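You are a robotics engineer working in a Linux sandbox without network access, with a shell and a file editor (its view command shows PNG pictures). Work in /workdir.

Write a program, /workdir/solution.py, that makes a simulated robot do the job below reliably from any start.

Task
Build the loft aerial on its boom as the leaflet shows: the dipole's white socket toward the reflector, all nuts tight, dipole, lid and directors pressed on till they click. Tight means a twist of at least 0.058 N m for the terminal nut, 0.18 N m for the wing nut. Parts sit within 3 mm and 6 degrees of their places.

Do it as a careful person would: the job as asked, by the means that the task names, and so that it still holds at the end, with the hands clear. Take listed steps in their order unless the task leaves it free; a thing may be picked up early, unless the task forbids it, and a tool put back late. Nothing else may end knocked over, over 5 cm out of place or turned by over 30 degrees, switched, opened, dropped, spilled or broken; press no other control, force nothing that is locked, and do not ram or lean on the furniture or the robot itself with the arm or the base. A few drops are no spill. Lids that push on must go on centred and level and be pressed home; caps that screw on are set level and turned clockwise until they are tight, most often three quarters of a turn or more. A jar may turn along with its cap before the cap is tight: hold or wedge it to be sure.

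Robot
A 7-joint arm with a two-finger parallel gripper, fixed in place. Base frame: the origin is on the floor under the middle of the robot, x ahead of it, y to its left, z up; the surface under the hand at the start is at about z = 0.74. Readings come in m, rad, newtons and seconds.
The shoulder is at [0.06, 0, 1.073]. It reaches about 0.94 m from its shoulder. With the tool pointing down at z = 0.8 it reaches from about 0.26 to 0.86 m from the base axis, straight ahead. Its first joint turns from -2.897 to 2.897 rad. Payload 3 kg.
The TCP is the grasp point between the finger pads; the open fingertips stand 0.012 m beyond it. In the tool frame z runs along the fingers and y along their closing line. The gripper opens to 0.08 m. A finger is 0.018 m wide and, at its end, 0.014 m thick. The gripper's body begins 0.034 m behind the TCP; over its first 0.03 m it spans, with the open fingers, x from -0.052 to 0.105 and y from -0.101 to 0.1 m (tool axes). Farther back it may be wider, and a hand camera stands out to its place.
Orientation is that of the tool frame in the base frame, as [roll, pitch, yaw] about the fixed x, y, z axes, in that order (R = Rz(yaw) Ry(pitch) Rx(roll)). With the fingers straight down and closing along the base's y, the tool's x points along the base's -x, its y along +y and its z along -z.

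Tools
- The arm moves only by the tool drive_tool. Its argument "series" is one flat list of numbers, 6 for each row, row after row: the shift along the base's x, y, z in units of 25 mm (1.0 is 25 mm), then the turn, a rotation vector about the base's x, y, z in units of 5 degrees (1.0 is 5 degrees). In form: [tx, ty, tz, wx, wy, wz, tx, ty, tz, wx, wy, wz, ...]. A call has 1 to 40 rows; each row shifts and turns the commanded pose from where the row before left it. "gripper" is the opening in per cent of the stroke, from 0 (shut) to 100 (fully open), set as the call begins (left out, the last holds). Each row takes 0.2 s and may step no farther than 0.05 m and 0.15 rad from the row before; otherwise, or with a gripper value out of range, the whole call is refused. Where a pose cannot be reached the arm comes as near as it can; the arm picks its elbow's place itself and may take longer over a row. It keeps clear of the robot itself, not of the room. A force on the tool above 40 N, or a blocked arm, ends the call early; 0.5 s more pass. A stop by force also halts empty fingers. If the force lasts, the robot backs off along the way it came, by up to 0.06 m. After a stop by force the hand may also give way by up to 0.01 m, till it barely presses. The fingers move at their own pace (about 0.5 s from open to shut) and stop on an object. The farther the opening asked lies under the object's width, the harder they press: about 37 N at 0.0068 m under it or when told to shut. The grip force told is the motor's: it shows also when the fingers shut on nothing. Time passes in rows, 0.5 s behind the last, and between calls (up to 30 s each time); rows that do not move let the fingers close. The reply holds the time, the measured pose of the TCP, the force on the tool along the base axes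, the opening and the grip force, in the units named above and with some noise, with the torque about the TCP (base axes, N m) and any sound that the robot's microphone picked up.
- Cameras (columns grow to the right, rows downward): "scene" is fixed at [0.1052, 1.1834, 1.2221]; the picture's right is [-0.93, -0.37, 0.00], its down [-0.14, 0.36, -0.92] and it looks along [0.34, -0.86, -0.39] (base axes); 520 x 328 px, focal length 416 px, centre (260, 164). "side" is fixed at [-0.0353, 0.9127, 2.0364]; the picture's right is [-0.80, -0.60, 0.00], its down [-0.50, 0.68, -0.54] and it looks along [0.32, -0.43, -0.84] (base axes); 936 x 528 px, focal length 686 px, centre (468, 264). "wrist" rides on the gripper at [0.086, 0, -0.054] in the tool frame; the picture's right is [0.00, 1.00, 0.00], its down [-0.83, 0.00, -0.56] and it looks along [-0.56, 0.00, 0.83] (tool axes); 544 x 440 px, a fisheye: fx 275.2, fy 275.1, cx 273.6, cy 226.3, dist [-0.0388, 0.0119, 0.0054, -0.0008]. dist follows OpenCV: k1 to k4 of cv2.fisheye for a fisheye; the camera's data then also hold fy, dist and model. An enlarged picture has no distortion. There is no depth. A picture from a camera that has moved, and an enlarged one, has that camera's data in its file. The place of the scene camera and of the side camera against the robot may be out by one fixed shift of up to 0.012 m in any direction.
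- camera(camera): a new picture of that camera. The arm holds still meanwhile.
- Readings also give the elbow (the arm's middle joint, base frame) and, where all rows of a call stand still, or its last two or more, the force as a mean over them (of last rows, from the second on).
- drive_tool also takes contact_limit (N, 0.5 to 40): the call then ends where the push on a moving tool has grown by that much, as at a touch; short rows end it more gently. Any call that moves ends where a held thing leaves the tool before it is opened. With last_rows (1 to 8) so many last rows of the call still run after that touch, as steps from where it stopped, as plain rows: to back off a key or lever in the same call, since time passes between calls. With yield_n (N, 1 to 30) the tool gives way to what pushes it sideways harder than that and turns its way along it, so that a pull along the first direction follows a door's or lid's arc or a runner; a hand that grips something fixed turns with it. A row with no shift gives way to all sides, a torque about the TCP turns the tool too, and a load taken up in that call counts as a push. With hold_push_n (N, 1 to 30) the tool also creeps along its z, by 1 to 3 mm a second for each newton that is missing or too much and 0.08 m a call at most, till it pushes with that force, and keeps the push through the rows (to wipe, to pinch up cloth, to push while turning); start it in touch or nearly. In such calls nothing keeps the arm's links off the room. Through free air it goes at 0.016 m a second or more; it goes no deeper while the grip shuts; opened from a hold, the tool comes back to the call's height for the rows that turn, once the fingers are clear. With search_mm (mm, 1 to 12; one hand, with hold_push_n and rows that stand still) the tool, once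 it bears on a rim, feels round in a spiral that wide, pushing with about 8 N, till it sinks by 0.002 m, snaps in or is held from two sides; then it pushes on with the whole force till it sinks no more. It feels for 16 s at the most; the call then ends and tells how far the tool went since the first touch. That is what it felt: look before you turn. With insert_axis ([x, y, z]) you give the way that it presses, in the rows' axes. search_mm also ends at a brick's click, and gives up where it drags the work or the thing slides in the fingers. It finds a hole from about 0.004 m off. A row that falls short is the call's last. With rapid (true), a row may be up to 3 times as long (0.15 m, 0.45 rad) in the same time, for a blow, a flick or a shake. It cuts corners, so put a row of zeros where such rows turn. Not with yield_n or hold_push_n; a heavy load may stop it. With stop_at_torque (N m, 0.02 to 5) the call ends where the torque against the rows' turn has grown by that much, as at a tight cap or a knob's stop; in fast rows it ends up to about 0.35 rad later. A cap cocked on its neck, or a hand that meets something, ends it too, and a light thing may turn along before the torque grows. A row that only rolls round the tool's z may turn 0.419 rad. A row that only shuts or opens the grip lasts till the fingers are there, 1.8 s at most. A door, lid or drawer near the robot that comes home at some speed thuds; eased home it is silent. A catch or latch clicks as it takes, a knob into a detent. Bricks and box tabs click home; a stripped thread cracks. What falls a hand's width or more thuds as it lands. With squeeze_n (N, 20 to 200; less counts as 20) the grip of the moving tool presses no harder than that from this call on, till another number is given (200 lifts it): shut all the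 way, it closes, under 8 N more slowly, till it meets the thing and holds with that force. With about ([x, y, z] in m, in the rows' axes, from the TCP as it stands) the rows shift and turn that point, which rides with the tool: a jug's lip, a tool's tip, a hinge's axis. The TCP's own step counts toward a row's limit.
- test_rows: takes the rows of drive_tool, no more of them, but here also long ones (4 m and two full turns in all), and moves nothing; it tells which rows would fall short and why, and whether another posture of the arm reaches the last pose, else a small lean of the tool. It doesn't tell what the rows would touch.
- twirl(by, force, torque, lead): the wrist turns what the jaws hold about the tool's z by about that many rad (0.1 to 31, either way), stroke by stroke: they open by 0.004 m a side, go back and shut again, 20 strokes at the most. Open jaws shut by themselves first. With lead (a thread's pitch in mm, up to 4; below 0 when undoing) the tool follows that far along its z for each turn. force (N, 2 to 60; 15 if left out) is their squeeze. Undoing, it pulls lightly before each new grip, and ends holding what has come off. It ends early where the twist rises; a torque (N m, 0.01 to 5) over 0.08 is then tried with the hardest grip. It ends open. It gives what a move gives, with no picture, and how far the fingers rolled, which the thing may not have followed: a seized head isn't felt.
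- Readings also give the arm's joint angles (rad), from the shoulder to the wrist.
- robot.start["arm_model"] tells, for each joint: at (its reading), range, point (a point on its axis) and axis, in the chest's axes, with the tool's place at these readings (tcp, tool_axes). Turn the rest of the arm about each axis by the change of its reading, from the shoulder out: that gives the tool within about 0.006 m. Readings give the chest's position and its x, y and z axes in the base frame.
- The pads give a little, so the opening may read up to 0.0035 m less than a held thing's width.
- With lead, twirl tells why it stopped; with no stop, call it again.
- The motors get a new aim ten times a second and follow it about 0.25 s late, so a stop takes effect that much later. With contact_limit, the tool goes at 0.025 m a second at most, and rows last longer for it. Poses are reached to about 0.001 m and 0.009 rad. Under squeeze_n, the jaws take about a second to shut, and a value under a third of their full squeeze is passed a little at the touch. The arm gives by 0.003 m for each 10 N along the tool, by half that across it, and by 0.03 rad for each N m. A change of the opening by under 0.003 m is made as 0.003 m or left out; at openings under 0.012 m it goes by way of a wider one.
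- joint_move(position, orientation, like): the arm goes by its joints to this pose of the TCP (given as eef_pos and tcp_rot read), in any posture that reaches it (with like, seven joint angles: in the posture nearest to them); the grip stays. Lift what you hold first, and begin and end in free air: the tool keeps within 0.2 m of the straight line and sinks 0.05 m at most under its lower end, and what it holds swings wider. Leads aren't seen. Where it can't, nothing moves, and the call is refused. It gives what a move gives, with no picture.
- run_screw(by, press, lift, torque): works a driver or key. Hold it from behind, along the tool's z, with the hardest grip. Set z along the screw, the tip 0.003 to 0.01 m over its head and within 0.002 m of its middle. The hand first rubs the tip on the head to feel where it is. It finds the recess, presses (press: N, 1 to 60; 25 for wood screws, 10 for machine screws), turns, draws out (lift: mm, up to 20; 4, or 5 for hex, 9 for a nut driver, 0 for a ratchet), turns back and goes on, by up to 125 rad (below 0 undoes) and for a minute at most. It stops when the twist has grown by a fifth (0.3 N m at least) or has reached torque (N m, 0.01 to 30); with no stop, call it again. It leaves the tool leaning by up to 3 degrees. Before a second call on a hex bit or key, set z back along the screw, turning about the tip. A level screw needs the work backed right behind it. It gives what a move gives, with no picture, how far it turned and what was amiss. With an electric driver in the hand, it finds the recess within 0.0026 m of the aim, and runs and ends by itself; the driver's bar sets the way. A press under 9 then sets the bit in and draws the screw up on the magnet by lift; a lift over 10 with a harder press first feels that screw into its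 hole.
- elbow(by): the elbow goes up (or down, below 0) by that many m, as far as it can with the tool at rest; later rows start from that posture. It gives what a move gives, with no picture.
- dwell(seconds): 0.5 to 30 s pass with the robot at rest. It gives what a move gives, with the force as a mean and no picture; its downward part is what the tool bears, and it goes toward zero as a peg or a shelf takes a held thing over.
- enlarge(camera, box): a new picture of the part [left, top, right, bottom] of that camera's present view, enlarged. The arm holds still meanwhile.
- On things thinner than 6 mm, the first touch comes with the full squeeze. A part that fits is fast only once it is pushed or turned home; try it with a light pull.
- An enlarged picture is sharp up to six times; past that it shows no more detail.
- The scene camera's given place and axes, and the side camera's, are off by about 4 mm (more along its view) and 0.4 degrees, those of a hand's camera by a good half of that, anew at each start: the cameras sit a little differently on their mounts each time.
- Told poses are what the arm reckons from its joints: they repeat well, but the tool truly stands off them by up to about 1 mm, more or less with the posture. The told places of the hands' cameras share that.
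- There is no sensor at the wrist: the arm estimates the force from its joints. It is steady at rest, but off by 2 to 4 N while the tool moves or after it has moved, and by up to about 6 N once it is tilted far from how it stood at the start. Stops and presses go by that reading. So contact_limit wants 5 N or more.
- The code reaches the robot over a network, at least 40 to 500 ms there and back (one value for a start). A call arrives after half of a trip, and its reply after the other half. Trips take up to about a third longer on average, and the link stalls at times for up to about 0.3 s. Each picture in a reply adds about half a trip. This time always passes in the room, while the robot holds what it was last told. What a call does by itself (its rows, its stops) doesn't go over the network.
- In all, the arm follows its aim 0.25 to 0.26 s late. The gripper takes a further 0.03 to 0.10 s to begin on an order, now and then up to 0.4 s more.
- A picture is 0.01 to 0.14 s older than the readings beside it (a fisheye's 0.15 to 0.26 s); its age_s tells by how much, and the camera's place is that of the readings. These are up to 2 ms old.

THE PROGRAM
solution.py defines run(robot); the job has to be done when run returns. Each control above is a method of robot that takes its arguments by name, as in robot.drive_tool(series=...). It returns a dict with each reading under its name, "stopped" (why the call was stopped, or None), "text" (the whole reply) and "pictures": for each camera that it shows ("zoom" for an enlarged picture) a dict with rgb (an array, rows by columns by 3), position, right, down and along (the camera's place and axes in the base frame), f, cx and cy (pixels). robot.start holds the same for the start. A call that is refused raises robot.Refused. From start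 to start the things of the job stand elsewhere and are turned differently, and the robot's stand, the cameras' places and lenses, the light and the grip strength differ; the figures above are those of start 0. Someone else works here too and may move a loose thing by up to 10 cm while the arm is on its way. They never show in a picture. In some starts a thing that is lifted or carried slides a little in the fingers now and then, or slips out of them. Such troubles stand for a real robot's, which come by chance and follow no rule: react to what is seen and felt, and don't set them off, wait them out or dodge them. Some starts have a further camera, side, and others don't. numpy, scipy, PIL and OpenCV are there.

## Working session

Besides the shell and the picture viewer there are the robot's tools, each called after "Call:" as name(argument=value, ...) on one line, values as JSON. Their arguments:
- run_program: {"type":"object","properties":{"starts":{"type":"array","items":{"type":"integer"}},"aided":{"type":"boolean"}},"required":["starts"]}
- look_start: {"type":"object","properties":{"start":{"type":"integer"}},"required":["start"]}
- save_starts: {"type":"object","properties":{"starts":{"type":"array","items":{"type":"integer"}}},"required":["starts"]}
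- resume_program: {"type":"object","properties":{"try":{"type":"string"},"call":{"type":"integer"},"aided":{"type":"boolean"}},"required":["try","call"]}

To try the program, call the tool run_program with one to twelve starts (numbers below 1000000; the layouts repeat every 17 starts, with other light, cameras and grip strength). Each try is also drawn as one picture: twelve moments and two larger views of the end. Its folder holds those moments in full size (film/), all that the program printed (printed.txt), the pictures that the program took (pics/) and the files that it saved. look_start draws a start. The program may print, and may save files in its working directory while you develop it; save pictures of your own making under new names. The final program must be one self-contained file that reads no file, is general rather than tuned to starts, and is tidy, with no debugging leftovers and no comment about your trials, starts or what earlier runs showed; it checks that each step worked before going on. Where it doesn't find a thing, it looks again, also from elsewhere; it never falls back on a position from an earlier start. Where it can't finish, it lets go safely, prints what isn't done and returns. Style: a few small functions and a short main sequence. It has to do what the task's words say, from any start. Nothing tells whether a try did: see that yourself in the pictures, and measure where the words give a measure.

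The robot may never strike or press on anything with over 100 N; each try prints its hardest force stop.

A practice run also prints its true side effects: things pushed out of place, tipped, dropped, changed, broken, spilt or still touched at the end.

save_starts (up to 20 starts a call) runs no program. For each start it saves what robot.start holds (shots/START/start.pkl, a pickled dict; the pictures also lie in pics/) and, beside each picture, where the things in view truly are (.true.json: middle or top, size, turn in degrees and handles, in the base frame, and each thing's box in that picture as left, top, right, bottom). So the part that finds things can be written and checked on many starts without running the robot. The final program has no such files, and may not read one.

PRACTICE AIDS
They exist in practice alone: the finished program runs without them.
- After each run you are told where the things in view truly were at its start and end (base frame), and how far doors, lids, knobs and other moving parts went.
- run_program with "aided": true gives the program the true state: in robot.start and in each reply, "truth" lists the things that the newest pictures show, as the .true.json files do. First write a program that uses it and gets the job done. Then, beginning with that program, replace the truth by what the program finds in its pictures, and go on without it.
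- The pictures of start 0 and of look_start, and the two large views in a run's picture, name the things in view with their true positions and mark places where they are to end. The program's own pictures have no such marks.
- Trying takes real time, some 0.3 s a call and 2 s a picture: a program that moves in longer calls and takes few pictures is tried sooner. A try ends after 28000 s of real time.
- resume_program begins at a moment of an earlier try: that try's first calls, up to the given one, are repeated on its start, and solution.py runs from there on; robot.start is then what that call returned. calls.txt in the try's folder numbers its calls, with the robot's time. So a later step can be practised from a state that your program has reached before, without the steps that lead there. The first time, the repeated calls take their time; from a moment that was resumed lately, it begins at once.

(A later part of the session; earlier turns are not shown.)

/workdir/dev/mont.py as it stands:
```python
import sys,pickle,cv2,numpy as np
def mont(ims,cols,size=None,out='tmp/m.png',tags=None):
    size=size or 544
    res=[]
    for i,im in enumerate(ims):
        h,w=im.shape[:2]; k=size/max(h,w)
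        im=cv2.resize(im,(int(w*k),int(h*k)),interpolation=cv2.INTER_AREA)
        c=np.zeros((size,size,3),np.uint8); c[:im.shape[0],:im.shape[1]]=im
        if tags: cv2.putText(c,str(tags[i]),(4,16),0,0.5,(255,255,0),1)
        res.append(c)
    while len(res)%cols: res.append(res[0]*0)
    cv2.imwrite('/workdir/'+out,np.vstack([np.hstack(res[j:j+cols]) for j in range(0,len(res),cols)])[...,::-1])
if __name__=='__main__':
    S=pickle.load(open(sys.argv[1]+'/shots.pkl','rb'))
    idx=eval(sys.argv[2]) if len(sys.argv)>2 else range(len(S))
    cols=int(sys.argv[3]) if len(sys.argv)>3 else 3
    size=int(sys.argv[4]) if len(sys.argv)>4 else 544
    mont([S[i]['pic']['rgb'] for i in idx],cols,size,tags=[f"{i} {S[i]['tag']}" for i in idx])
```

```bash
cd /workdir && cmp solution.py tmp/final_058.py && echo same && ls runs/058_start328 && cat runs/058_start328/printed.txt | tail -50 && cat dev/nuts.py
```

```text
same
calls.txt
film
film.png
pics
printed.txt
solution.py
Starting again: a move fell short (the held thing left the tool).
Starting again: the terminal nut has shifted in the fingers.
Starting again: the terminal nut missed its stud.
Starting again: a move fell short (stopped in row 4: the held thing left the tool).
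Starting again: the terminal nut has shifted in the fingers.
Starting again: the terminal nut missed its stud.
Starting again: the terminal nut has shifted in the fingers.
Starting again: the terminal nut missed its stud.
Starting again: a move fell short (stopped in row 3: the held thing left the tool).
Starting again: a move fell short (stopped in row 38: the held thing left the tool).
Starting again: the terminal nut has shifted in the fingers.
Starting again: the terminal nut has shifted in the fingers.
Starting again: the terminal nut did not come up with the hand.
Starting again: the terminal nut has shifted in the fingers.
Starting again: the terminal nut has shifted in the fingers.
Starting again: the terminal nut missed its stud.
Starting again: the terminal nut missed its stud.
Starting again: the terminal nut missed its stud.
Stopped: the terminal nut could not be mounted. Not mounted: terminal nut, terminal nut, lid, red director, red director, yellow director, yellow director, blue director, blue director, blue director.
import sys,glob,cv2,os,numpy as np
sys.path.insert(0,'/workdir/dev')
from mont import mont
ims,tags=[],[]
for d in sorted(glob.glob(f'/workdir/runs/{sys.argv[1]}_start*')):
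    calls=[l.split() for l in open(d+'/calls.txt') if l[0].isdigit()]
    last=max(int(c[0]) for c in calls if 'twirl' in c)
    k=sum('enlarge' in c and int(c[0])<last for c in calls)
    fs=sorted(glob.glob(d+'/pics/*_zoom.png'),key=lambda f:int(os.path.basename(f).split('_')[0]))
    assert len(fs)==sum('enlarge' in c for c in calls)
    def green(f):
        b,g,r=cv2.imread(f).astype(int).transpose(2,0,1); return ((g>r*1.4+8)&(g>b*1.15)).mean()
    i=max(i for i in range(k,min(k+16,len(fs))) if green(fs[i])>0.004)
    ims.append(cv2.imread(fs[i])[...,::-1]); tags.append(f'{d[-3:]} +{i-k}')
mont(ims,4,330,tags=tags)
```

```bash
cd /workdir && ls runs | tail -30; wc -l src/*.py; cat dev/sheet.py
```

```text
053_start277
053_start287
053_start308
054_start310
054_start311
054_start312
054_start313
054_start314
054_start315
054_start316
054_start317
054_start318
054_start319
054_start320
054_start321
055_start311
056_start311
057_start316
058_start322
058_start323
058_start324
058_start325
058_start326
058_start327
058_start328
058_start329
058_start330
058_start331
058_start332
058_start333
   161 src/a_geom.py
   181 src/b_models.py
   175 src/c_fit.py
   193 src/d_arm.py
   184 src/e_bench.py
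   324 src/f_find.py
   396 src/g_plan.py
   283 src/h_handle.py
   199 src/i_mount.py
    68 src/j_main.py
  2164 total
import sys,glob,cv2,os
sys.path.insert(0,'/workdir/dev')
from mont import mont
fs=sorted(glob.glob(f'/workdir/runs/{sys.argv[1]}/pics/*_zoom.png'),key=lambda f:int(os.path.basename(f).split('_')[0]))
idx=[i for i in eval(sys.argv[2]) if -len(fs)<=i<len(fs)]
print(len(fs),'pictures')
mont([cv2.imread(fs[i])[...,::-1] for i in idx],int(sys.argv[3]),int(sys.argv[4]),tags=[f"{i%len(fs)} c{os.path.basename(fs[i]).split('_')[0]}" for i in idx])
```

View /workdir/runs/058_start328/film.png

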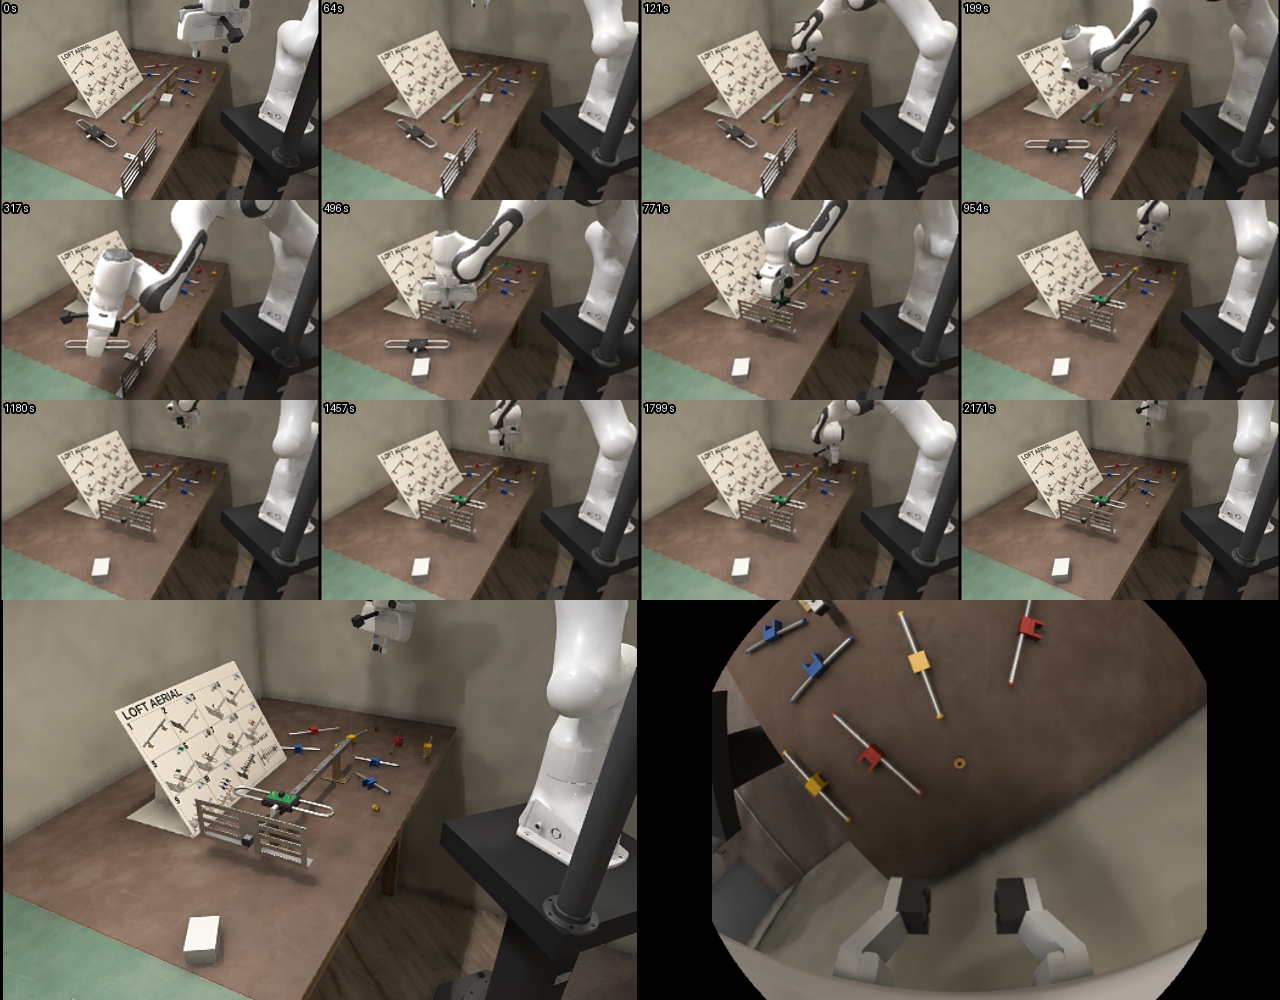

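```bash
cd /workdir && cat src/h_handle.py src/i_mount.py src/j_main.py
```

```text
# ---------------------------------------------------------------- looking for parts

def look_at(arm, bench, spot, reach, distance, side=Z, part=None):
    """A picture of a spot's surroundings, taken from a side given in the boom's axes."""
    room = bench.room()
    travel(arm, room, *viewpoint(arm, room, spot, distance, bench.table[:3, :3] @ side, bench.things(part)))
    return arm.look(spot, reach)


def find_leaflet(arm, bench):
    for side in ((0, -0.5, 1), (-0.4, -0.4, 1), (0.4, -0.4, 1), (0, -0.2, 1)):
        view = look_at(arm, bench, apply(bench.table, (0.2, 0.2, 0.08)), 0.33, 0.55, side)
        if (pose := spot_leaflet(view, bench)) is not None:
            return pose
    raise Trouble("the leaflet was not found")


def overhead_looks(bench):
    return [(apply(bench.table, (x, y, 0)), 0.24, 0.45, Z)
            for x, y in ((0.55, -0.05), (0.55, 0.17), (0.2, 0.12), (0.2, -0.07), (-0.15, -0.05), (-0.17, 0.17))]


def look_all_round(arm, bench, part, spot):
    """Looks for a part that may lie on or against other things, from all sides of a spot."""
    views = []
    for side in (Z, *SLANTS):
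        with contextlib.suppress(NoWay):
            views.append(look_at(arm, bench, np.r_[spot[:2], bench.boom[2, 3]], 0.17, 0.3, side, part))
    if len(views) > 1:
        find_in_space(views, bench, part, spot)
    log('ROUND', len(VIEWS) - 1, part.kind.name, 'LEANS' * part.leans, part.pose is not None and check(part.kind, part.pose))


def survey(arm, bench, wanted, near=None):
    """Looks for the wanted parts: round a spot, over the whole table from above, up on the boom,
    and over the whole table from the sides."""
    def scan(looks):
        for look in looks:
            if any(part.pose is None for part in wanted):
                with contextlib.suppress(NoWay):
                    notice(look_at(arm, bench, *look), bench)
                log('survey', len(VIEWS) - 1, 'missing', [part.kind.name for part in bench.missing()])

    spots = [] if near is None else [near]
    scan([(spot, 0.17, 0.33, side) for spot in spots for side in (Z, *SLANTS)] + overhead_looks(bench))
    for part, spot in itertools.product(wanted, spots + [apply(bench.boom, (x, 0, 0)) for x in (0.06, 0.33)]):
        if part.pose is None and part.tumbled:
            look_all_round(arm, bench, part, spot)
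    scan((apply(bench.table, (x, y, 0)), 0.17, 0.33, side)
         for side in SLANTS for x in (-0.25, -0.02, 0.2, 0.42, 0.65) for y in (-0.08, 0.14))
    for part in wanted:
        part.vain_searches += part.pose is None


def locate(arm, bench, part):
    """Measures a loose part from close by, and looks for it if it is not where it was."""
    kind, alike = part.kind, next(kinds for kinds in LOOK_ALIKES if part.kind in kinds)
    for _ in range(5):
        if part.pose is None:
            survey(arm, bench, [part], part.last_spot)
        if part.pose is None:
            break
        if part.leans or part.mounted:
            return
        side = next(part.slants) if part.tumbled else SLANTS[0] if kind is WING_NUT else Z
        view = look_at(arm, bench, part.middle, kind.radius + 0.03, 0.17 + kind.radius, side, part)
        found = identify(view, bench, bench.things(part), alike, [kind] if part.tumbled else [], part.middle, 0.02)
        log('locate', len(VIEWS) - 1, kind.name, 'as', found.kind.name, found.sure, 'q', found.quality, 'sight', found.in_sight, 'edges', found.edges, 'moved', np.linalg.norm(apply(found.pose, found.kind.middle) - part.middle) * 1000, 'up', found.pose[2, 2], check(found.kind, found.pose))
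        as_before = found.edges > 0.7 and gap(found.pose, part.pose)[0] < 6 * MM
        good = found.kind is kind and (found.sure or as_before)
        if part.tumbled and not (good and found.edges > 0.75):
            look_all_round(arm, bench, part, part.middle)
        if part.leans:
            return
        if good:
            part.pose, part.glimpsed, part.tumbled = found.pose, False, part.tumbled and not upright(found.pose)
            return
        part.lose(part.middle)
        part.tumbled = True
        notice(view, bench)
    raise Trouble(f"the {kind.name} was not found")


def corners(part, pose):
    return apply(pose, box(*zip(part.shape.low, part.shape.high)))


# ---------------------------------------------------------------- taking and putting down

SLIDES = ([shift(z=z * MM) for z in (0, 4, 8, 12, 16)] + [shift(x=x * MM) for x in (-8, -4, 4, 8)]
          + [turn(Y, angle) for angle in (-12, -6, 6, 12)])


def holding(arm, grasp):
    """Whether the fingers press on something about as wide as the hold."""
    narrowest = 0.3 * MM if grasp.hold.rough else max(0.3 * MM, grasp.hold.width - 5.5 * MM)
    return narrowest < arm.opening < grasp.hold.width + 2 * MM and arm.reading["grip_force"] > 5


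def in_hand(view, part, blockers):
    """The tool's pose in the frame of the part that it holds, as a view shows it, and the share of
    the part's edges that bear this out. The part may have slid."""
    def fitted(slide):
        def pose(values):
            return view.tool @ slide @ nudge(values) @ inv(part.grasp.tool)

        spread = (1.0 * MM, 0.4 * MM, 0.8 * MM, 0.008, 0.01, 0.012)
        values, share = fit(lambda at: [(view, part.shape, pose(at), view.hand() + blockers)],
                            spread, (1.5, 0.8, 0.4, 0.2))
        return inv(pose(values)) @ view.tool, share

    fits = [fitted(slide) for slide in SLIDES]
    held, share = max(fits, key=lambda found: found[1] + 0.1 * (found is fits[0]))
    log('in hand', len(VIEWS) - 1, part.kind.name, share, (inv(held) @ part.grasp.tool)[:3, 3] * 1000, np.degrees(rotvec(inv(held) @ part.grasp.tool)), check(part.kind, view.tool @ inv(held)), [round(f[1], 2) for f in fits] if fits[0][1] < max(f[1] for f in fits) - 0.03 else '')
    return held, share


def approach(arm, bench, part, station, opening):
    """Brings the hand to just above a part, looks at the part once more unless it is hidden from
    there, and corrects the station by what it sees."""
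    bench.in_work, others = part, bench.things(part)
    part.failures.append(station.tool)
    arm.grip(opening)
    travel(arm, bench.room(), station.empty[-1], station.posture)
    view = arm.look(corners(part, part.pose), 0.006)
    if in_view(view, part.kind, part.pose, others) > 0.5:
        pose, share = max((refine(view, part.kind, part.pose, others, reach, 1.5) for reach in (2.0, 4.5)),
                          key=lambda found: found[1])
        log('standoff', len(VIEWS) - 1, share, (pose - part.pose)[:3, 3] * 1000, gap(pose, part.pose)[1], check(part.kind, pose))
        if share < 0.42 or faces_about(view, part.kind, pose, others):
            raise Trouble(f"the {part.kind.name} is not where it was")
        change = pose @ inv(part.pose)
        station.follow(np.r_[(change @ station.tool - station.tool)[:2, 3], 0, rotvec(change)[2]])
        part.pose = pose


def level_wings(arm, bench, part, station):
    """Presses both wings of a wing nut down, so that it lies level on their tips."""
    log('LEVEL')
    approach(arm, bench, part, station, 0.017)
    if arm.move(*station.empty[-2::-1], contact_limit=8):
        arm.move(shift(z=-1.5 * MM) @ station.tool, step=0.001, contact_limit=5)
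    log('pressed', (arm.tool - station.tool)[:3, 3] * 1000)
    arm.move(*station.empty, contact_limit=12)
    part.pose = on_wing_tips(bench.table, part.pose)


def take(arm, bench, part, grasp, source):
    """Grips a part and lifts it."""
    approach(arm, bench, part, source, grasp.opening)
    kind, pose = part.kind, part.pose
    if arm.move(*source.empty[-2::-1], contact_limit=8):
        arm.settle(source.tool, contact_limit=8)
    if gap(arm.tool, source.tool)[0] > 2.5 * MM:
        arm.move(*source.empty[1:], contact_limit=12)
        raise Bump(f"the fingers were stopped short of the {kind.name}")
    if not arm.grip(0, squeeze_n=60):
        arm.move(shift(z=MM) @ arm.aim)
        arm.grip(0)
    grasp.tool = inv(pose) @ arm.tool
    log('gripped', arm.opening * 1000, grasp.hold.width * 1000, (arm.tool - source.tool)[:3, 3] * 1000)
    if not holding(arm, grasp):
        let_go(arm, part, grasp, source, pose)
        raise Trouble(f"the grip on the {kind.name} missed")
    part.grasp, part.source, part.mounted = grasp, source, False
    if not arm.move(*source.laden, step=0.01, contact_limit=12) or not holding(arm, grasp):
        raise Trouble(f"the {kind.name} did not come up with the hand")


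def let_go(arm, part, grasp, station, pose):
    arm.grip(grasp.opening)
    part.pose, part.grasp = pose, None
    back = inv(station.tool) @ arm.tool
    arm.move(*(T @ back for T in station.empty[1:]), contact_limit=12)


def carry(arm, bench, part, goal, posture):
    """Takes a part that has just been lifted away from the table's edge, and then to a goal."""
    room, load = bench.room(part), (part.shape, inv(part.grasp.tool))
    inward = off_the_edge(arm.kinematics, room, part.source, [(hand_shape(round(arm.opening / MM)), np.eye(4)), load])
    if inward is part.source.laden[-1] or arm.move(inward, step=0.02):
        travel(arm, room, goal, posture, [load])
    if arm.reading["stopped"] or not holding(arm, part.grasp):
        raise Trouble(f"the {part.kind.name} has left the fingers")


def lower(arm, station):
    """Lowers what the hand holds to a station at the table, and tells how far short of it it stopped."""
    if arm.move(*station.laden[-2::-1], contact_limit=8):
        arm.move(station.tool, step=0.002, contact_limit=6)
    log('down', (arm.tool - station.tool)[:3, 3] * 1000)
    return gap(arm.tool, station.tool)[0]


def slid_onto_table(arm, bench, part):
    """Whether the camera shows the held part standing on the table, lower in the fingers than it was."""
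    view = arm.look(corners(part, arm.tool @ inv(part.grasp.tool)), 0.02)
    held, share = in_hand(view, part, bench.things(part))
    return share > 0.5 and bench.room(part).over_table(part.shape, arm.tool @ inv(held)) < 5 * MM


def relocate(arm, bench, part, grasp, source, target, settled):
    """Takes a part to another place on the table, turning it on the way if the grasp is meant for that."""
    log('PREP', part.kind.name, 'hold', 'rough' if grasp.hold.rough else part.kind.holds.index(grasp.hold), 'twist', grasp.hold.twist, 'margin', grasp.margin, 'lean', np.degrees(np.arcsin(-source.tool[2, 0])), np.degrees(np.arcsin(-target.tool[2, 0])), 'to', apply(inv(bench.table), settled[:3, 3])[:2], 'tilt', np.degrees(np.arccos(np.clip([part.pose[2, 2], settled[2, 2]], -1, 1))).round())
    take(arm, bench, part, grasp, source)
    carry(arm, bench, part, target.laden[-1], target.posture)
    early = bool(lower(arm, target) > (max(0.025, part.kind.radius) if part.leans or grasp.hold.rough else 0.005))
    if early and not slid_onto_table(arm, bench, part):
        raise Bump(f"the {part.kind.name} touched down early")
    let_go(arm, part, grasp, target, settled)
    part.failures.clear()
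    part.tumbled, part.leans, part.glimpsed = part.tumbled or early or grasp.hold.rough, False, True


def rake_out(arm, bench, part, rake, station, way):
    """Pushes a part over the table with the free end of a spare director, and lays that back."""
    log('RAKE', part.kind.name, apply(inv(bench.table), part.middle), way @ bench.table[:3, :3], rake.part.kind.name, upright(rake.part.pose), station.tool[2, :3], station.posture)
    take(arm, bench, rake.part, rake.grasp, rake.source)
    carry(arm, bench, rake.part, station.laden[-1], station.posture)
    swept = lower(arm, station) < 5 * MM and arm.move(station.empty[0], step=0.005, contact_limit=7)
    arm.move(*(station.empty if swept else station.laden), contact_limit=10)
    part.pose = shift(*way * swept) @ part.pose
    part.tumbled, part.leans, part.glimpsed, rake.part.glimpsed = True, False, True, True
    if not holding(arm, rake.grasp):
        raise Trouble(f"the {rake.part.kind.name} has left the fingers")
    put_back(arm, bench, rake.part)
    rake.part.failures.clear()


def prepare(arm, bench, part):
    """Makes one move toward the part's standing upright where it can be taken for mounting."""
    if station := plan_levelling(arm.kinematics, bench.room(part), part):
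        return level_wings(arm, bench, part, station)
    moved, plan = plan_progress(arm.kinematics, bench, part)
    if moved is not part:
        locate(arm, bench, moved)
        if plan := plan_preparation(arm.kinematics, bench, moved, part):
            relocate(arm, bench, moved, *plan)
        return locate(arm, bench, moved)
    if raking := (not plan or plan[0].hold.twist > 42) and plan_raking(arm.kinematics, bench, part):
        return rake_out(arm, bench, part, *raking)
    if plan:
        return relocate(arm, bench, part, *plan)
    part.failures.clear()
    part.dead_ends += 1
    raise Trouble(f"the hand cannot get at the {part.kind.name}")


def withdraw(arm):
    """Sets down whatever the hand still holds, right where it is, and takes the hand clear of the work."""
    if arm.opening > 0.3 * MM and arm.reading["grip_force"] > 5:
        arm.move(shift(z=TABLE_Z - arm.aim[2, 3]) @ arm.aim, step=0.01, contact_limit=6)
        arm.grip(arm.opening + 0.008)
    arm.move(raised(arm.aim, TABLE_Z + 0.25), contact_limit=15)


def put_back(arm, bench, part):
    """Returns the held part to where it was taken or, if there is no way there, sets it down on the spot."""
    for _ in range(3):
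        with contextlib.suppress(Trouble):
            arm.move(raised(arm.aim, min(arm.aim[2, 3] + 0.04, bench.boom[2, 3] + 0.08)), contact_limit=15)
            travel(arm, bench.room(part), part.source.laden[-1], part.source.posture,
                   [(part.shape, inv(part.grasp.tool))])
            lower(arm, part.source)
            return let_go(arm, part, part.grasp, part.source, part.pose)
    return withdraw(arm)


def recover(arm, bench, bumped):
    """Gets the hand free and empty after trouble, and looks for the part that was in work; after a
    bump, at all the others too."""
    part = bench.in_work
    if part.grasp and arm.opening > 0.3 * MM:
        put_back(arm, bench, part)
    if part.pose is not None:
        part.lose(np.r_[arm.tool[:2, 3], bench.table[2, 3]] if part.grasp else part.middle)
    part.tumbled = True
    arm.move(shift(z=0.04) @ arm.aim, contact_limit=15)
    for look in overhead_looks(bench) * bumped:
        notice(look_at(arm, bench, *look), bench)
    survey(arm, bench, [other for other in bench.missing() if other is part or not other.vain_searches], part.last_spot)


# ---------------------------------------------------------------- mounting

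def seat_offset(view, bench, part):
    """How far sideways the boom and what is on it appear from where they are reckoned to be."""
    fixed = [(BOOM, bench.boom)] + [(other.shape, other.pose) for other in bench.parts if other.mounted]
    front = view.hand() + [(part.shape, view.tool @ inv(part.grasp.tool))]

    def scene(values):
        things = [(shape, shift(*values) @ T) for shape, T in fixed]
        return [(view, *thing, front + [other for other in things if other is not thing]) for thing in things]

    values, _ = fit(scene, (1.0 * MM, 1.0 * MM, 0.8 * MM), (1.5, 0.8, 0.4, 0.2))
    log('seat', _, values @ view.tool[:3, :3] * 1000)
    return shift(*values[:2])


def line_up(arm, bench, part, seat, posture):
    """Carries the part to above its seat, measures both there and lines them up. Returns the seat's pose."""
    room = bench.room(part)
    clear = next((z for z in np.arange(0.01, 0.08, 0.002) if room.around(part.shape, shift(z=z) @ seat) > 0.006), 0.08)
    carry(arm, bench, part, shift(z=clear + 0.01) @ seat @ part.grasp.tool, posture)
    stretch = [seat[:3, 3] + 0.055 * s * bench.boom[:3, 0] for s in SIDES]
    body = np.clip(corners(part, arm.tool @ inv(part.grasp.tool)), seat[:3, 3] - 0.06, seat[:3, 3] + 0.09)
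    view = arm.look(np.vstack([stretch, body]), 0.004)
    held, share = in_hand(view, part, bench.things(part))
    distance, angle = gap(held, part.grasp.tool)
    if share < 0.45 or distance > 4.5 * MM or angle > 3:
        raise Trouble(f"the {part.kind.name} has shifted in the fingers")
    part.grasp.tool = held
    seat = seat_offset(view, bench, part) @ seat
    for z in sorted({clear - 0.003, min(clear - 0.003, 0.015)}, reverse=True):
        if not arm.settle(shift(z=z) @ seat @ held, inv(held)[:3, 3], contact_limit=8):
            break
    return seat


def height(arm, part, seat):
    log('   where', (inv(seat) @ arm.tool @ inv(part.grasp.tool))[:3, 3] * 1000)
    return (arm.tool @ inv(part.grasp.tool) - seat)[2, 3]


def feel_in(arm, push):
    arm.drive([], rest=5, hold_push_n=push, search_mm=3)


def lower_home(arm, part, seat):
    """Lets a part down over its studs."""
    for _ in range(5):
        arm.move(shift(z=-height(arm, part, seat) - 3 * MM) @ arm.aim, step=0.003, contact_limit=6)
        if height(arm, part, seat) < 5.5 * MM:
            return
        feel_in(arm, 10)
        if height(arm, part, seat) > 10 * MM:
            along_boom = (inv(seat) @ arm.tool @ inv(part.grasp.tool))[0, 3]
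            arm.move(shift(z=2 * MM) @ arm.aim, shift(*2 * MM * Z - along_boom * seat[:3, 0]) @ arm.aim,
                     contact_limit=6)
    raise Trouble(f"the {part.kind.name} does not go over its stud")


def withstands_pull(arm):
    """Pulls lightly at the held part, and eases off again if it does not come up."""
    pressed = arm.tool
    arm.move(shift(z=3.5 * MM) @ arm.aim, step=0.001, rest=2)
    fast = gap(arm.tool, pressed)[0] < 0.5 * MM and arm.reading["contact_force"][2] < -4
    log('   pull', (arm.tool - pressed)[2, 3] * 1000, arm.reading["contact_force"], fast)
    if fast:
        arm.move(shift(z=-3.5 * MM) @ arm.aim)
    return fast


def press_on(arm, part, seat):
    """Presses a part on till it clicks. One that goes down with no click is drawn up and pressed
    anew, unless it proves to be fast."""
    for push in (25, 30, 30, 30, 30):
        snaps = arm.snaps
        feel_in(arm, push)
        left = height(arm, part, seat)
        if (left < 8 * MM and arm.snaps > snaps) or (left < 3.5 * MM and withstands_pull(arm)):
            return
    raise Trouble(f"the {part.kind.name} did not click")


def set_on_thread(arm, part, seat):
    feel_in(arm, 6)
    if not 2.5 * MM < height(arm, part, seat) < 9.6 * MM:
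        raise Trouble(f"the {part.kind.name} missed its stud")


def rolled(T, degrees, step):
    return [T @ turn(Z, angle) for angle in np.linspace(0, degrees, int(abs(degrees) / step) + 2)[1:]]


def stroke(arm, end):
    """Rolls the hand on to an end pose. True if the nut stops it twice at the same place."""
    def left():
        return (heading(arm.aim[:3, 0]) - heading(end[:3, 0]) + 60) % 360 - 60

    stopped_at = np.inf
    while not arm.drive(rolled(end @ turn(Z, -left()), left(), 5.5), stop_at_torque=0.45):
        log('   torque stop at', left())
        gained, stopped_at = stopped_at - left(), left()
        arm.drive(rolled(arm.aim, -12, 5))
        if gained < 12:
            return True
    return False


def start_thread(arm, part, seat):
    """Gives a nut about half a turn in the grip, and makes sure by a light pull that it has caught."""
    set_on_thread(arm, part, seat)
    axis, degrees = shift(*inv(part.grasp.tool)[:2, 3]), np.degrees(arm.kinematics.high[6] - 0.35 - arm.joints[6])
    arm.drive([T @ inv(axis) for T in rolled(arm.aim @ axis, min(200, degrees), 8)], hold_push_n=4)
    started = arm.aim
    arm.move(shift(z=0.008) @ started, step=0.001, contact_limit=9)
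    if gap(arm.tool, started)[0] > 3 * MM:
        raise Trouble(f"the {part.kind.name} did not catch the thread")
    arm.move(started)


def screw_on_wing_nut(arm, part, seat):
    """Starts the nut, then turns it by its wings with half-open fingers, stroke by stroke."""
    start_thread(arm, part, seat)
    end = pointing_down(apply(seat, (0, 0, 0.019)), heading(-arm.tool[:3, 0]))
    arm.grip(0.02)
    part.grasp, part.pose, back = None, seat, 180
    for count in range(24):
        above = shift(z=0.022) @ end
        left = (heading(arm.aim[:3, 0]) - heading(end[:3, 0]) + 60) % 360 - 60
        arm.drive(between(arm.aim, above @ turn(Z, -left), 0.012) + rolled(above @ turn(Z, -left), left - back, 22))
        if not arm.move(end @ turn(Z, -back), step=0.01, contact_limit=8):
            back = 40 + (back - 100) % 180
        elif stroke(arm, end):
            log('   tight after', count + 1)
            return
        else:
            back = 220
    raise Trouble("the wing nut did not come tight")


def screw_on_terminal_nut(arm, part, seat):
    """Twirls the nut down till the twist stops it twice at the same place or, with the fingers
    slipping at the end of its thread, three times running."""
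    set_on_thread(arm, part, seat)
    part.grasp, part.pose, turned, stops = None, seat, 0.0, 0
    for _ in range(9):
        reading = arm.call("twirl", by=20, force=20, torque=0.08, lead=0.65 * (turned < 42))
        roll = abs(float(re.search(r"fingers rolled: (\S+)", reading["text"])[1]))
        turned, stops = turned + roll, (stops + 1) * ("twist" in (reading["stopped"] or ""))
        if (stops and roll < 0.3) or (stops > 2 and turned > 42):
            arm.call("twirl", by=0.5, force=20, torque=0.11)
            return
    raise Trouble("the terminal nut did not come tight")


FASTENERS = {REFLECTOR: lower_home, BOARD: lower_home, WING_NUT: screw_on_wing_nut, TERMINAL_NUT: screw_on_terminal_nut}


def release(arm, bench, part):
    """Opens the fingers as far as there is room, if they are still shut, and lifts the hand."""
    if part.grasp:
        width, room = round(part.grasp.hold.width / MM), bench.room(part)
        openings = [w for w in (width + 12, width + 8) if w <= 80 and room.around(hand_shape(w), arm.tool) > 1.5 * MM]
        arm.grip((openings + [width + 4])[0] * MM)
    part.grasp, above = None, shift(z=0.045) @ arm.aim
    if not any(arm.move(above, step=0.01, contact_limit=12) for _ in range(3)):
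        raise Trouble(f"the fingers are caught on the {part.kind.name}")


def seated(view, bench, part):
    """Whether the view shows the part on its seat."""
    kind, blockers = part.kind, view.hand() + bench.things(part)
    spread = (1.5 * MM,) * 3 + (0.02, 0.02, 1.0 if kind is WING_NUT else 0.02)
    values, share = fit(lambda at: [(view, part.shape, about_middle(kind, part.pose, at), blockers)],
                        spread, (1.5, 0.8, 0.4, 0.3))
    log('seated', len(VIEWS) - 1, kind.name, share, values[:3] * 1000, np.degrees(values[3:]), check(kind, part.pose))
    return share > 0.5 and np.linalg.norm(values[:3]) < 3 * MM and np.linalg.norm(values[3:5]) < np.radians(4)


def inspect(arm, bench, part):
    """Makes sure of a mounted part from where the hand is, or else from other sides."""
    if not seated(arm.look(corners(part, part.pose)), bench, part):
        views = (look_at(arm, bench, part.middle, part.kind.radius + 0.01, 0.15 + part.kind.radius, side, part)
                 for side in ((0.4, -0.7, 1), (0.7, 0.3, 1), Z))
        if not any(seated(view, bench, part) for view in views):
            raise Trouble(f"the {part.kind.name} is not on its seat")


def mount(arm, bench, part, grasp, source, seat, posture):
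    log('MOUNT', part.kind.name, 'hold', part.kind.holds.index(grasp.hold), 'margin', grasp.margin, 'q7', posture[6])
    take(arm, bench, part, grasp, source)
    seat = line_up(arm, bench, part, seat, posture)
    FASTENERS.get(part.kind, press_on)(arm, part, seat)
    release(arm, bench, part)
    part.pose, part.mounted = bench.seat(part), True
    if part.kind is WING_NUT:
        part.pose = part.pose @ turn(Z, heading(arm.tool[:3, 0]) - heading(bench.boom[:3, 0]) + 30)
    inspect(arm, bench, part)


# ---------------------------------------------------------------- the job

def advance(arm, bench, part):
    """Mounts the part if it stands ready, else makes one move toward that."""
    locate(arm, bench, part)
    room = bench.room(part)
    for margin in () if part.leans else MARGINS:
        if plan := plan_mount(arm.kinematics, bench, room, part, part.pose, margin):
            return mount(arm, bench, part, *plan)
    return prepare(arm, bench, part)


def rescue(arm, bench, part):
    """Moves a part out of the way of what is yet to be mounted."""
    locate(arm, bench, part)
    if not stays_in_reach(arm.kinematics, bench, part):
        prepare(arm, bench, part)


def attempt(action, arm, bench, part):
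    bench.in_work = part
    try:
        action(arm, bench, part)
    except Trouble as trouble:
        print(f"Starting again: {trouble}.")
        log('TROUBLE', trouble)
        for _ in range(3):
            with contextlib.suppress(Trouble):
                return recover(arm, bench, isinstance(trouble, Bump))


def do_step(arm, bench, part):
    """Works on a part till it is mounted, or till an earlier one has had to come off again."""
    for later in bench.parts[bench.parts.index(part) + 1:]:
        for _ in range(5):
            if later.pose is not None and later.dead_ends < 2:
                if later.glimpsed or not stays_in_reach(arm.kinematics, bench, later):
                    attempt(rescue, arm, bench, later)
    while bench.left_to_mount()[:1] == [part]:
        if part.tries >= 24 or part.vain_searches > 2 or part.dead_ends > 4:
            raise Trouble(f"the {part.kind.name} could not be mounted")
        part.tries += 1
        attempt(advance, arm, bench, part)


def look_round(arm, bench):
    """Finds the boom, the leaflet and the parts."""
    for _ in range(3):
        bench.boom = find_boom(arm)
        if calibrate(arm, bench):
            bench.leaflet = find_leaflet(arm, bench)
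            return survey(arm, bench, bench.parts)
    raise Trouble("the boom could not be measured")


def run(robot):
    arm, bench = Arm(robot), Bench()
    try:
        look_round(arm, bench)
        while bench.left_to_mount():
            do_step(arm, bench, bench.left_to_mount()[0])
        print("The aerial is built.")
    except Trouble as trouble:
        print(f"Stopped: {trouble}. Not mounted: {', '.join(part.kind.name for part in bench.left_to_mount())}.")
    with contextlib.suppress(Trouble):
        withdraw(arm)
```

```bash
cd /workdir && python dev/sheet.py 058_start328 "range(-140,-77)" 9 170; wc -l runs/058_start328/calls.txt
```

```text
127 pictures
1135 runs/058_start328/calls.txt
```

View /workdir/tmp/m.png

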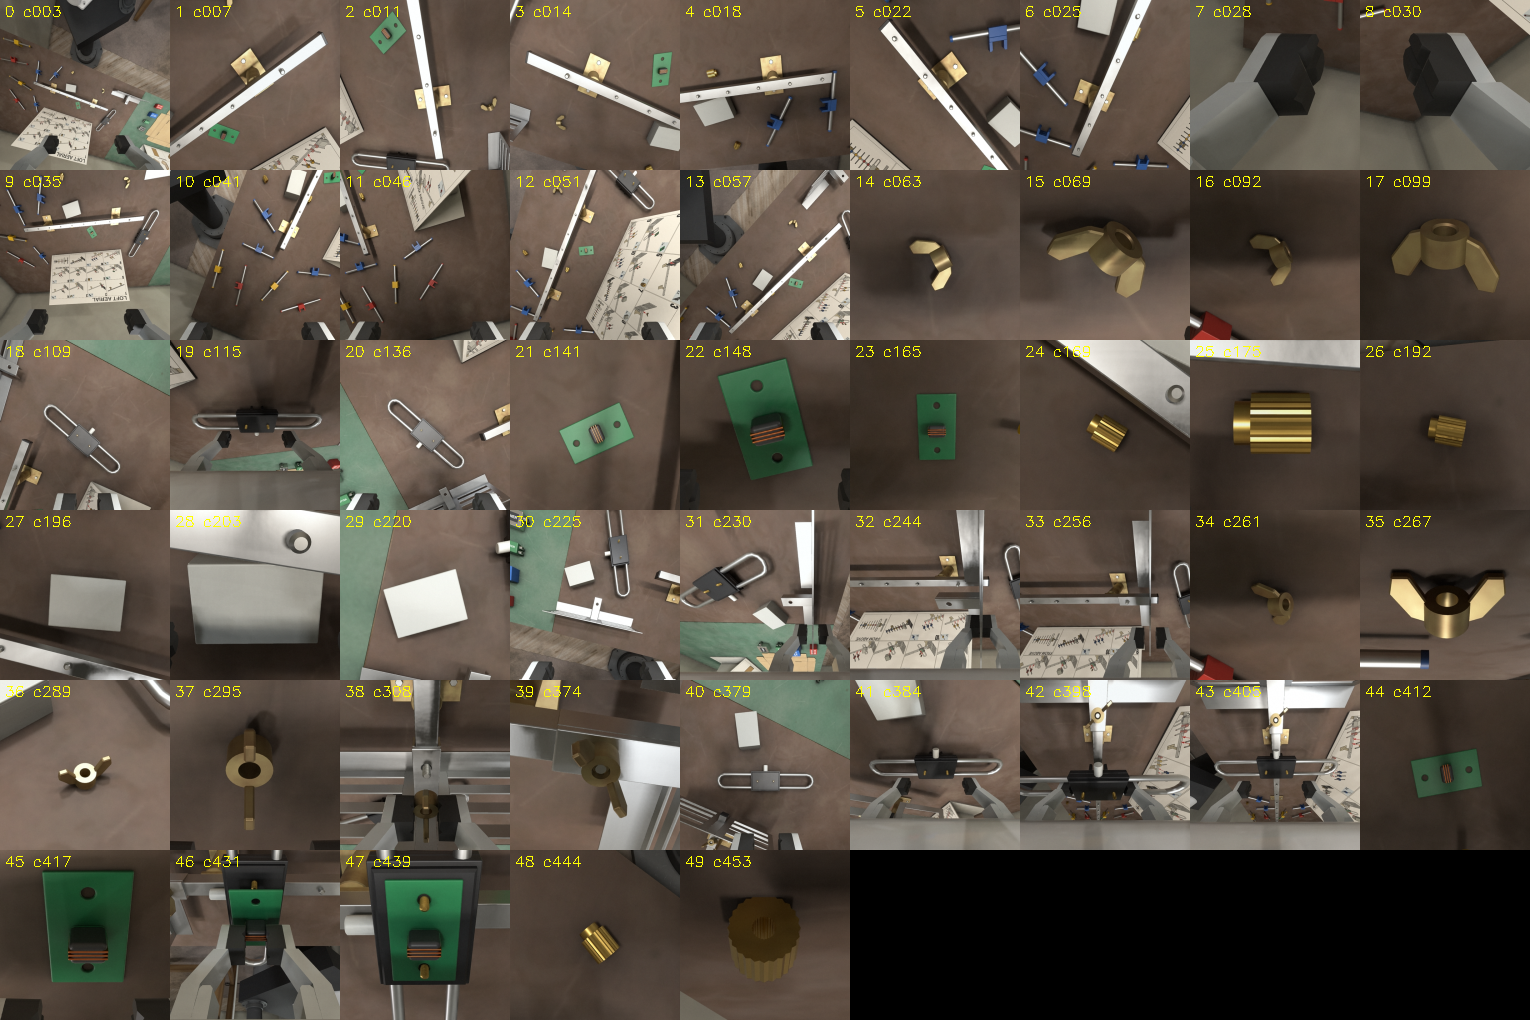

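```bash
cd /workdir && python dev/sheet.py 058_start328 "range(48,127)" 10 155; sed -n 440,560p runs/058_start328/calls.txt | cut -c1-160
```

```text
127 pictures
440 874.3 s drive_tool
441 875.1 s drive_tool
442 876.1 s dwell
443 876.2 s enlarge
444 879.9 s drive_tool
445 884.5 s drive_tool
446 885.6 s joint_move
447 886.4 s drive_tool
448 887.5 s dwell
449 887.6 s enlarge
450 889.7 s drive_tool
451 890.5 s drive_tool
452 891.2 s drive_tool
453 892.0 s drive_tool
454 892.9 s drive_tool
455 894.4 s drive_tool
456 896.7 s drive_tool
457 897.5 s drive_tool
458 904.5 s drive_tool
459 905.9 s joint_move
460 907.9 s drive_tool
461 908.9 s dwell
462 909.0 s enlarge
463 910.5 s drive_tool
464 916.5 s drive_tool
465 917.2 s drive_tool
466 919.3 s drive_tool
467 920.2 s drive_tool
468 921.8 s drive_tool
469 923.8 s drive_tool
470 926.0 s drive_tool
471 928.1 s drive_tool
472 929.6 s joint_move
473 930.3 s drive_tool
474 931.4 s dwell
475 931.5 s enlarge
476 936.9 s drive_tool
477 937.7 s drive_tool
478 938.7 s dwell
479 938.8 s enlarge
480 943.0 s drive_tool
481 951.6 s drive_tool
482 953.8 s drive_tool
483 954.9 s drive_tool
484 956.0 s dwell
485 956.0 s enlarge
486 958.1 s drive_tool
487 958.9 s drive_tool
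488 959.7 s drive_tool
489 960.5 s drive_tool
490 961.2 s drive_tool
491 962.8 s drive_tool
492 965.0 s drive_tool
493 965.8 s drive_tool
494 974.5 s drive_tool
495 977.4 s drive_tool
496 978.9 s joint_move
497 980.8 s drive_tool
498 981.9 s dwell
499 982.0 s enlarge
500 983.5 s drive_tool
501 984.2 s drive_tool
502 985.0 s drive_tool
503 985.8 s drive_tool
504 991.9 s drive_tool
505 994.0 s drive_tool
506 1002.6 s drive_tool
507 1005.8 s drive_tool
508 1007.3 s joint_move
509 1008.7 s drive_tool
510 1010.7 s drive_tool
511 1011.7 s drive_tool
512 1013.3 s drive_tool
513 1015.2 s drive_tool
514 1017.4 s drive_tool
515 1019.1 s drive_tool
516 1019.9 s drive_tool
517 1021.0 s dwell
518 1021.1 s enlarge
519 1028.1 s drive_tool
520 1028.9 s drive_tool
521 1030.0 s dwell
522 1030.1 s enlarge
523 1034.3 s drive_tool
524 1038.3 s drive_tool
525 1039.0 s drive_tool
526 1040.1 s dwell
527 1040.2 s enlarge
528 1042.3 s drive_tool
529 1043.0 s drive_tool
530 1043.8 s drive_tool
531 1044.6 s drive_tool
532 1045.3 s drive_tool
533 1046.9 s drive_tool
534 1049.2 s drive_tool
535 1049.9 s drive_tool
536 1051.3 s drive_tool
537 1053.4 s drive_tool
538 1060.6 s drive_tool
539 1061.3 s drive_tool
540 1062.4 s dwell
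541 1062.5 s enlarge
542 1066.8 s drive_tool
543 1067.6 s drive_tool
544 1068.7 s dwell
545 1068.7 s enlarge
546 1072.7 s drive_tool
547 1074.2 s drive_tool
548 1075.0 s drive_tool
549 1076.0 s dwell
550 1076.1 s enlarge
551 1078.3 s drive_tool
552 1079.1 s drive_tool
553 1079.9 s drive_tool
554 1081.4 s drive_tool
555 1083.7 s drive_tool
556 1084.5 s drive_tool
557 1089.4 s drive_tool
558 1090.8 s joint_move
559 1091.5 s drive_tool
560 1092.6 s dwell
```

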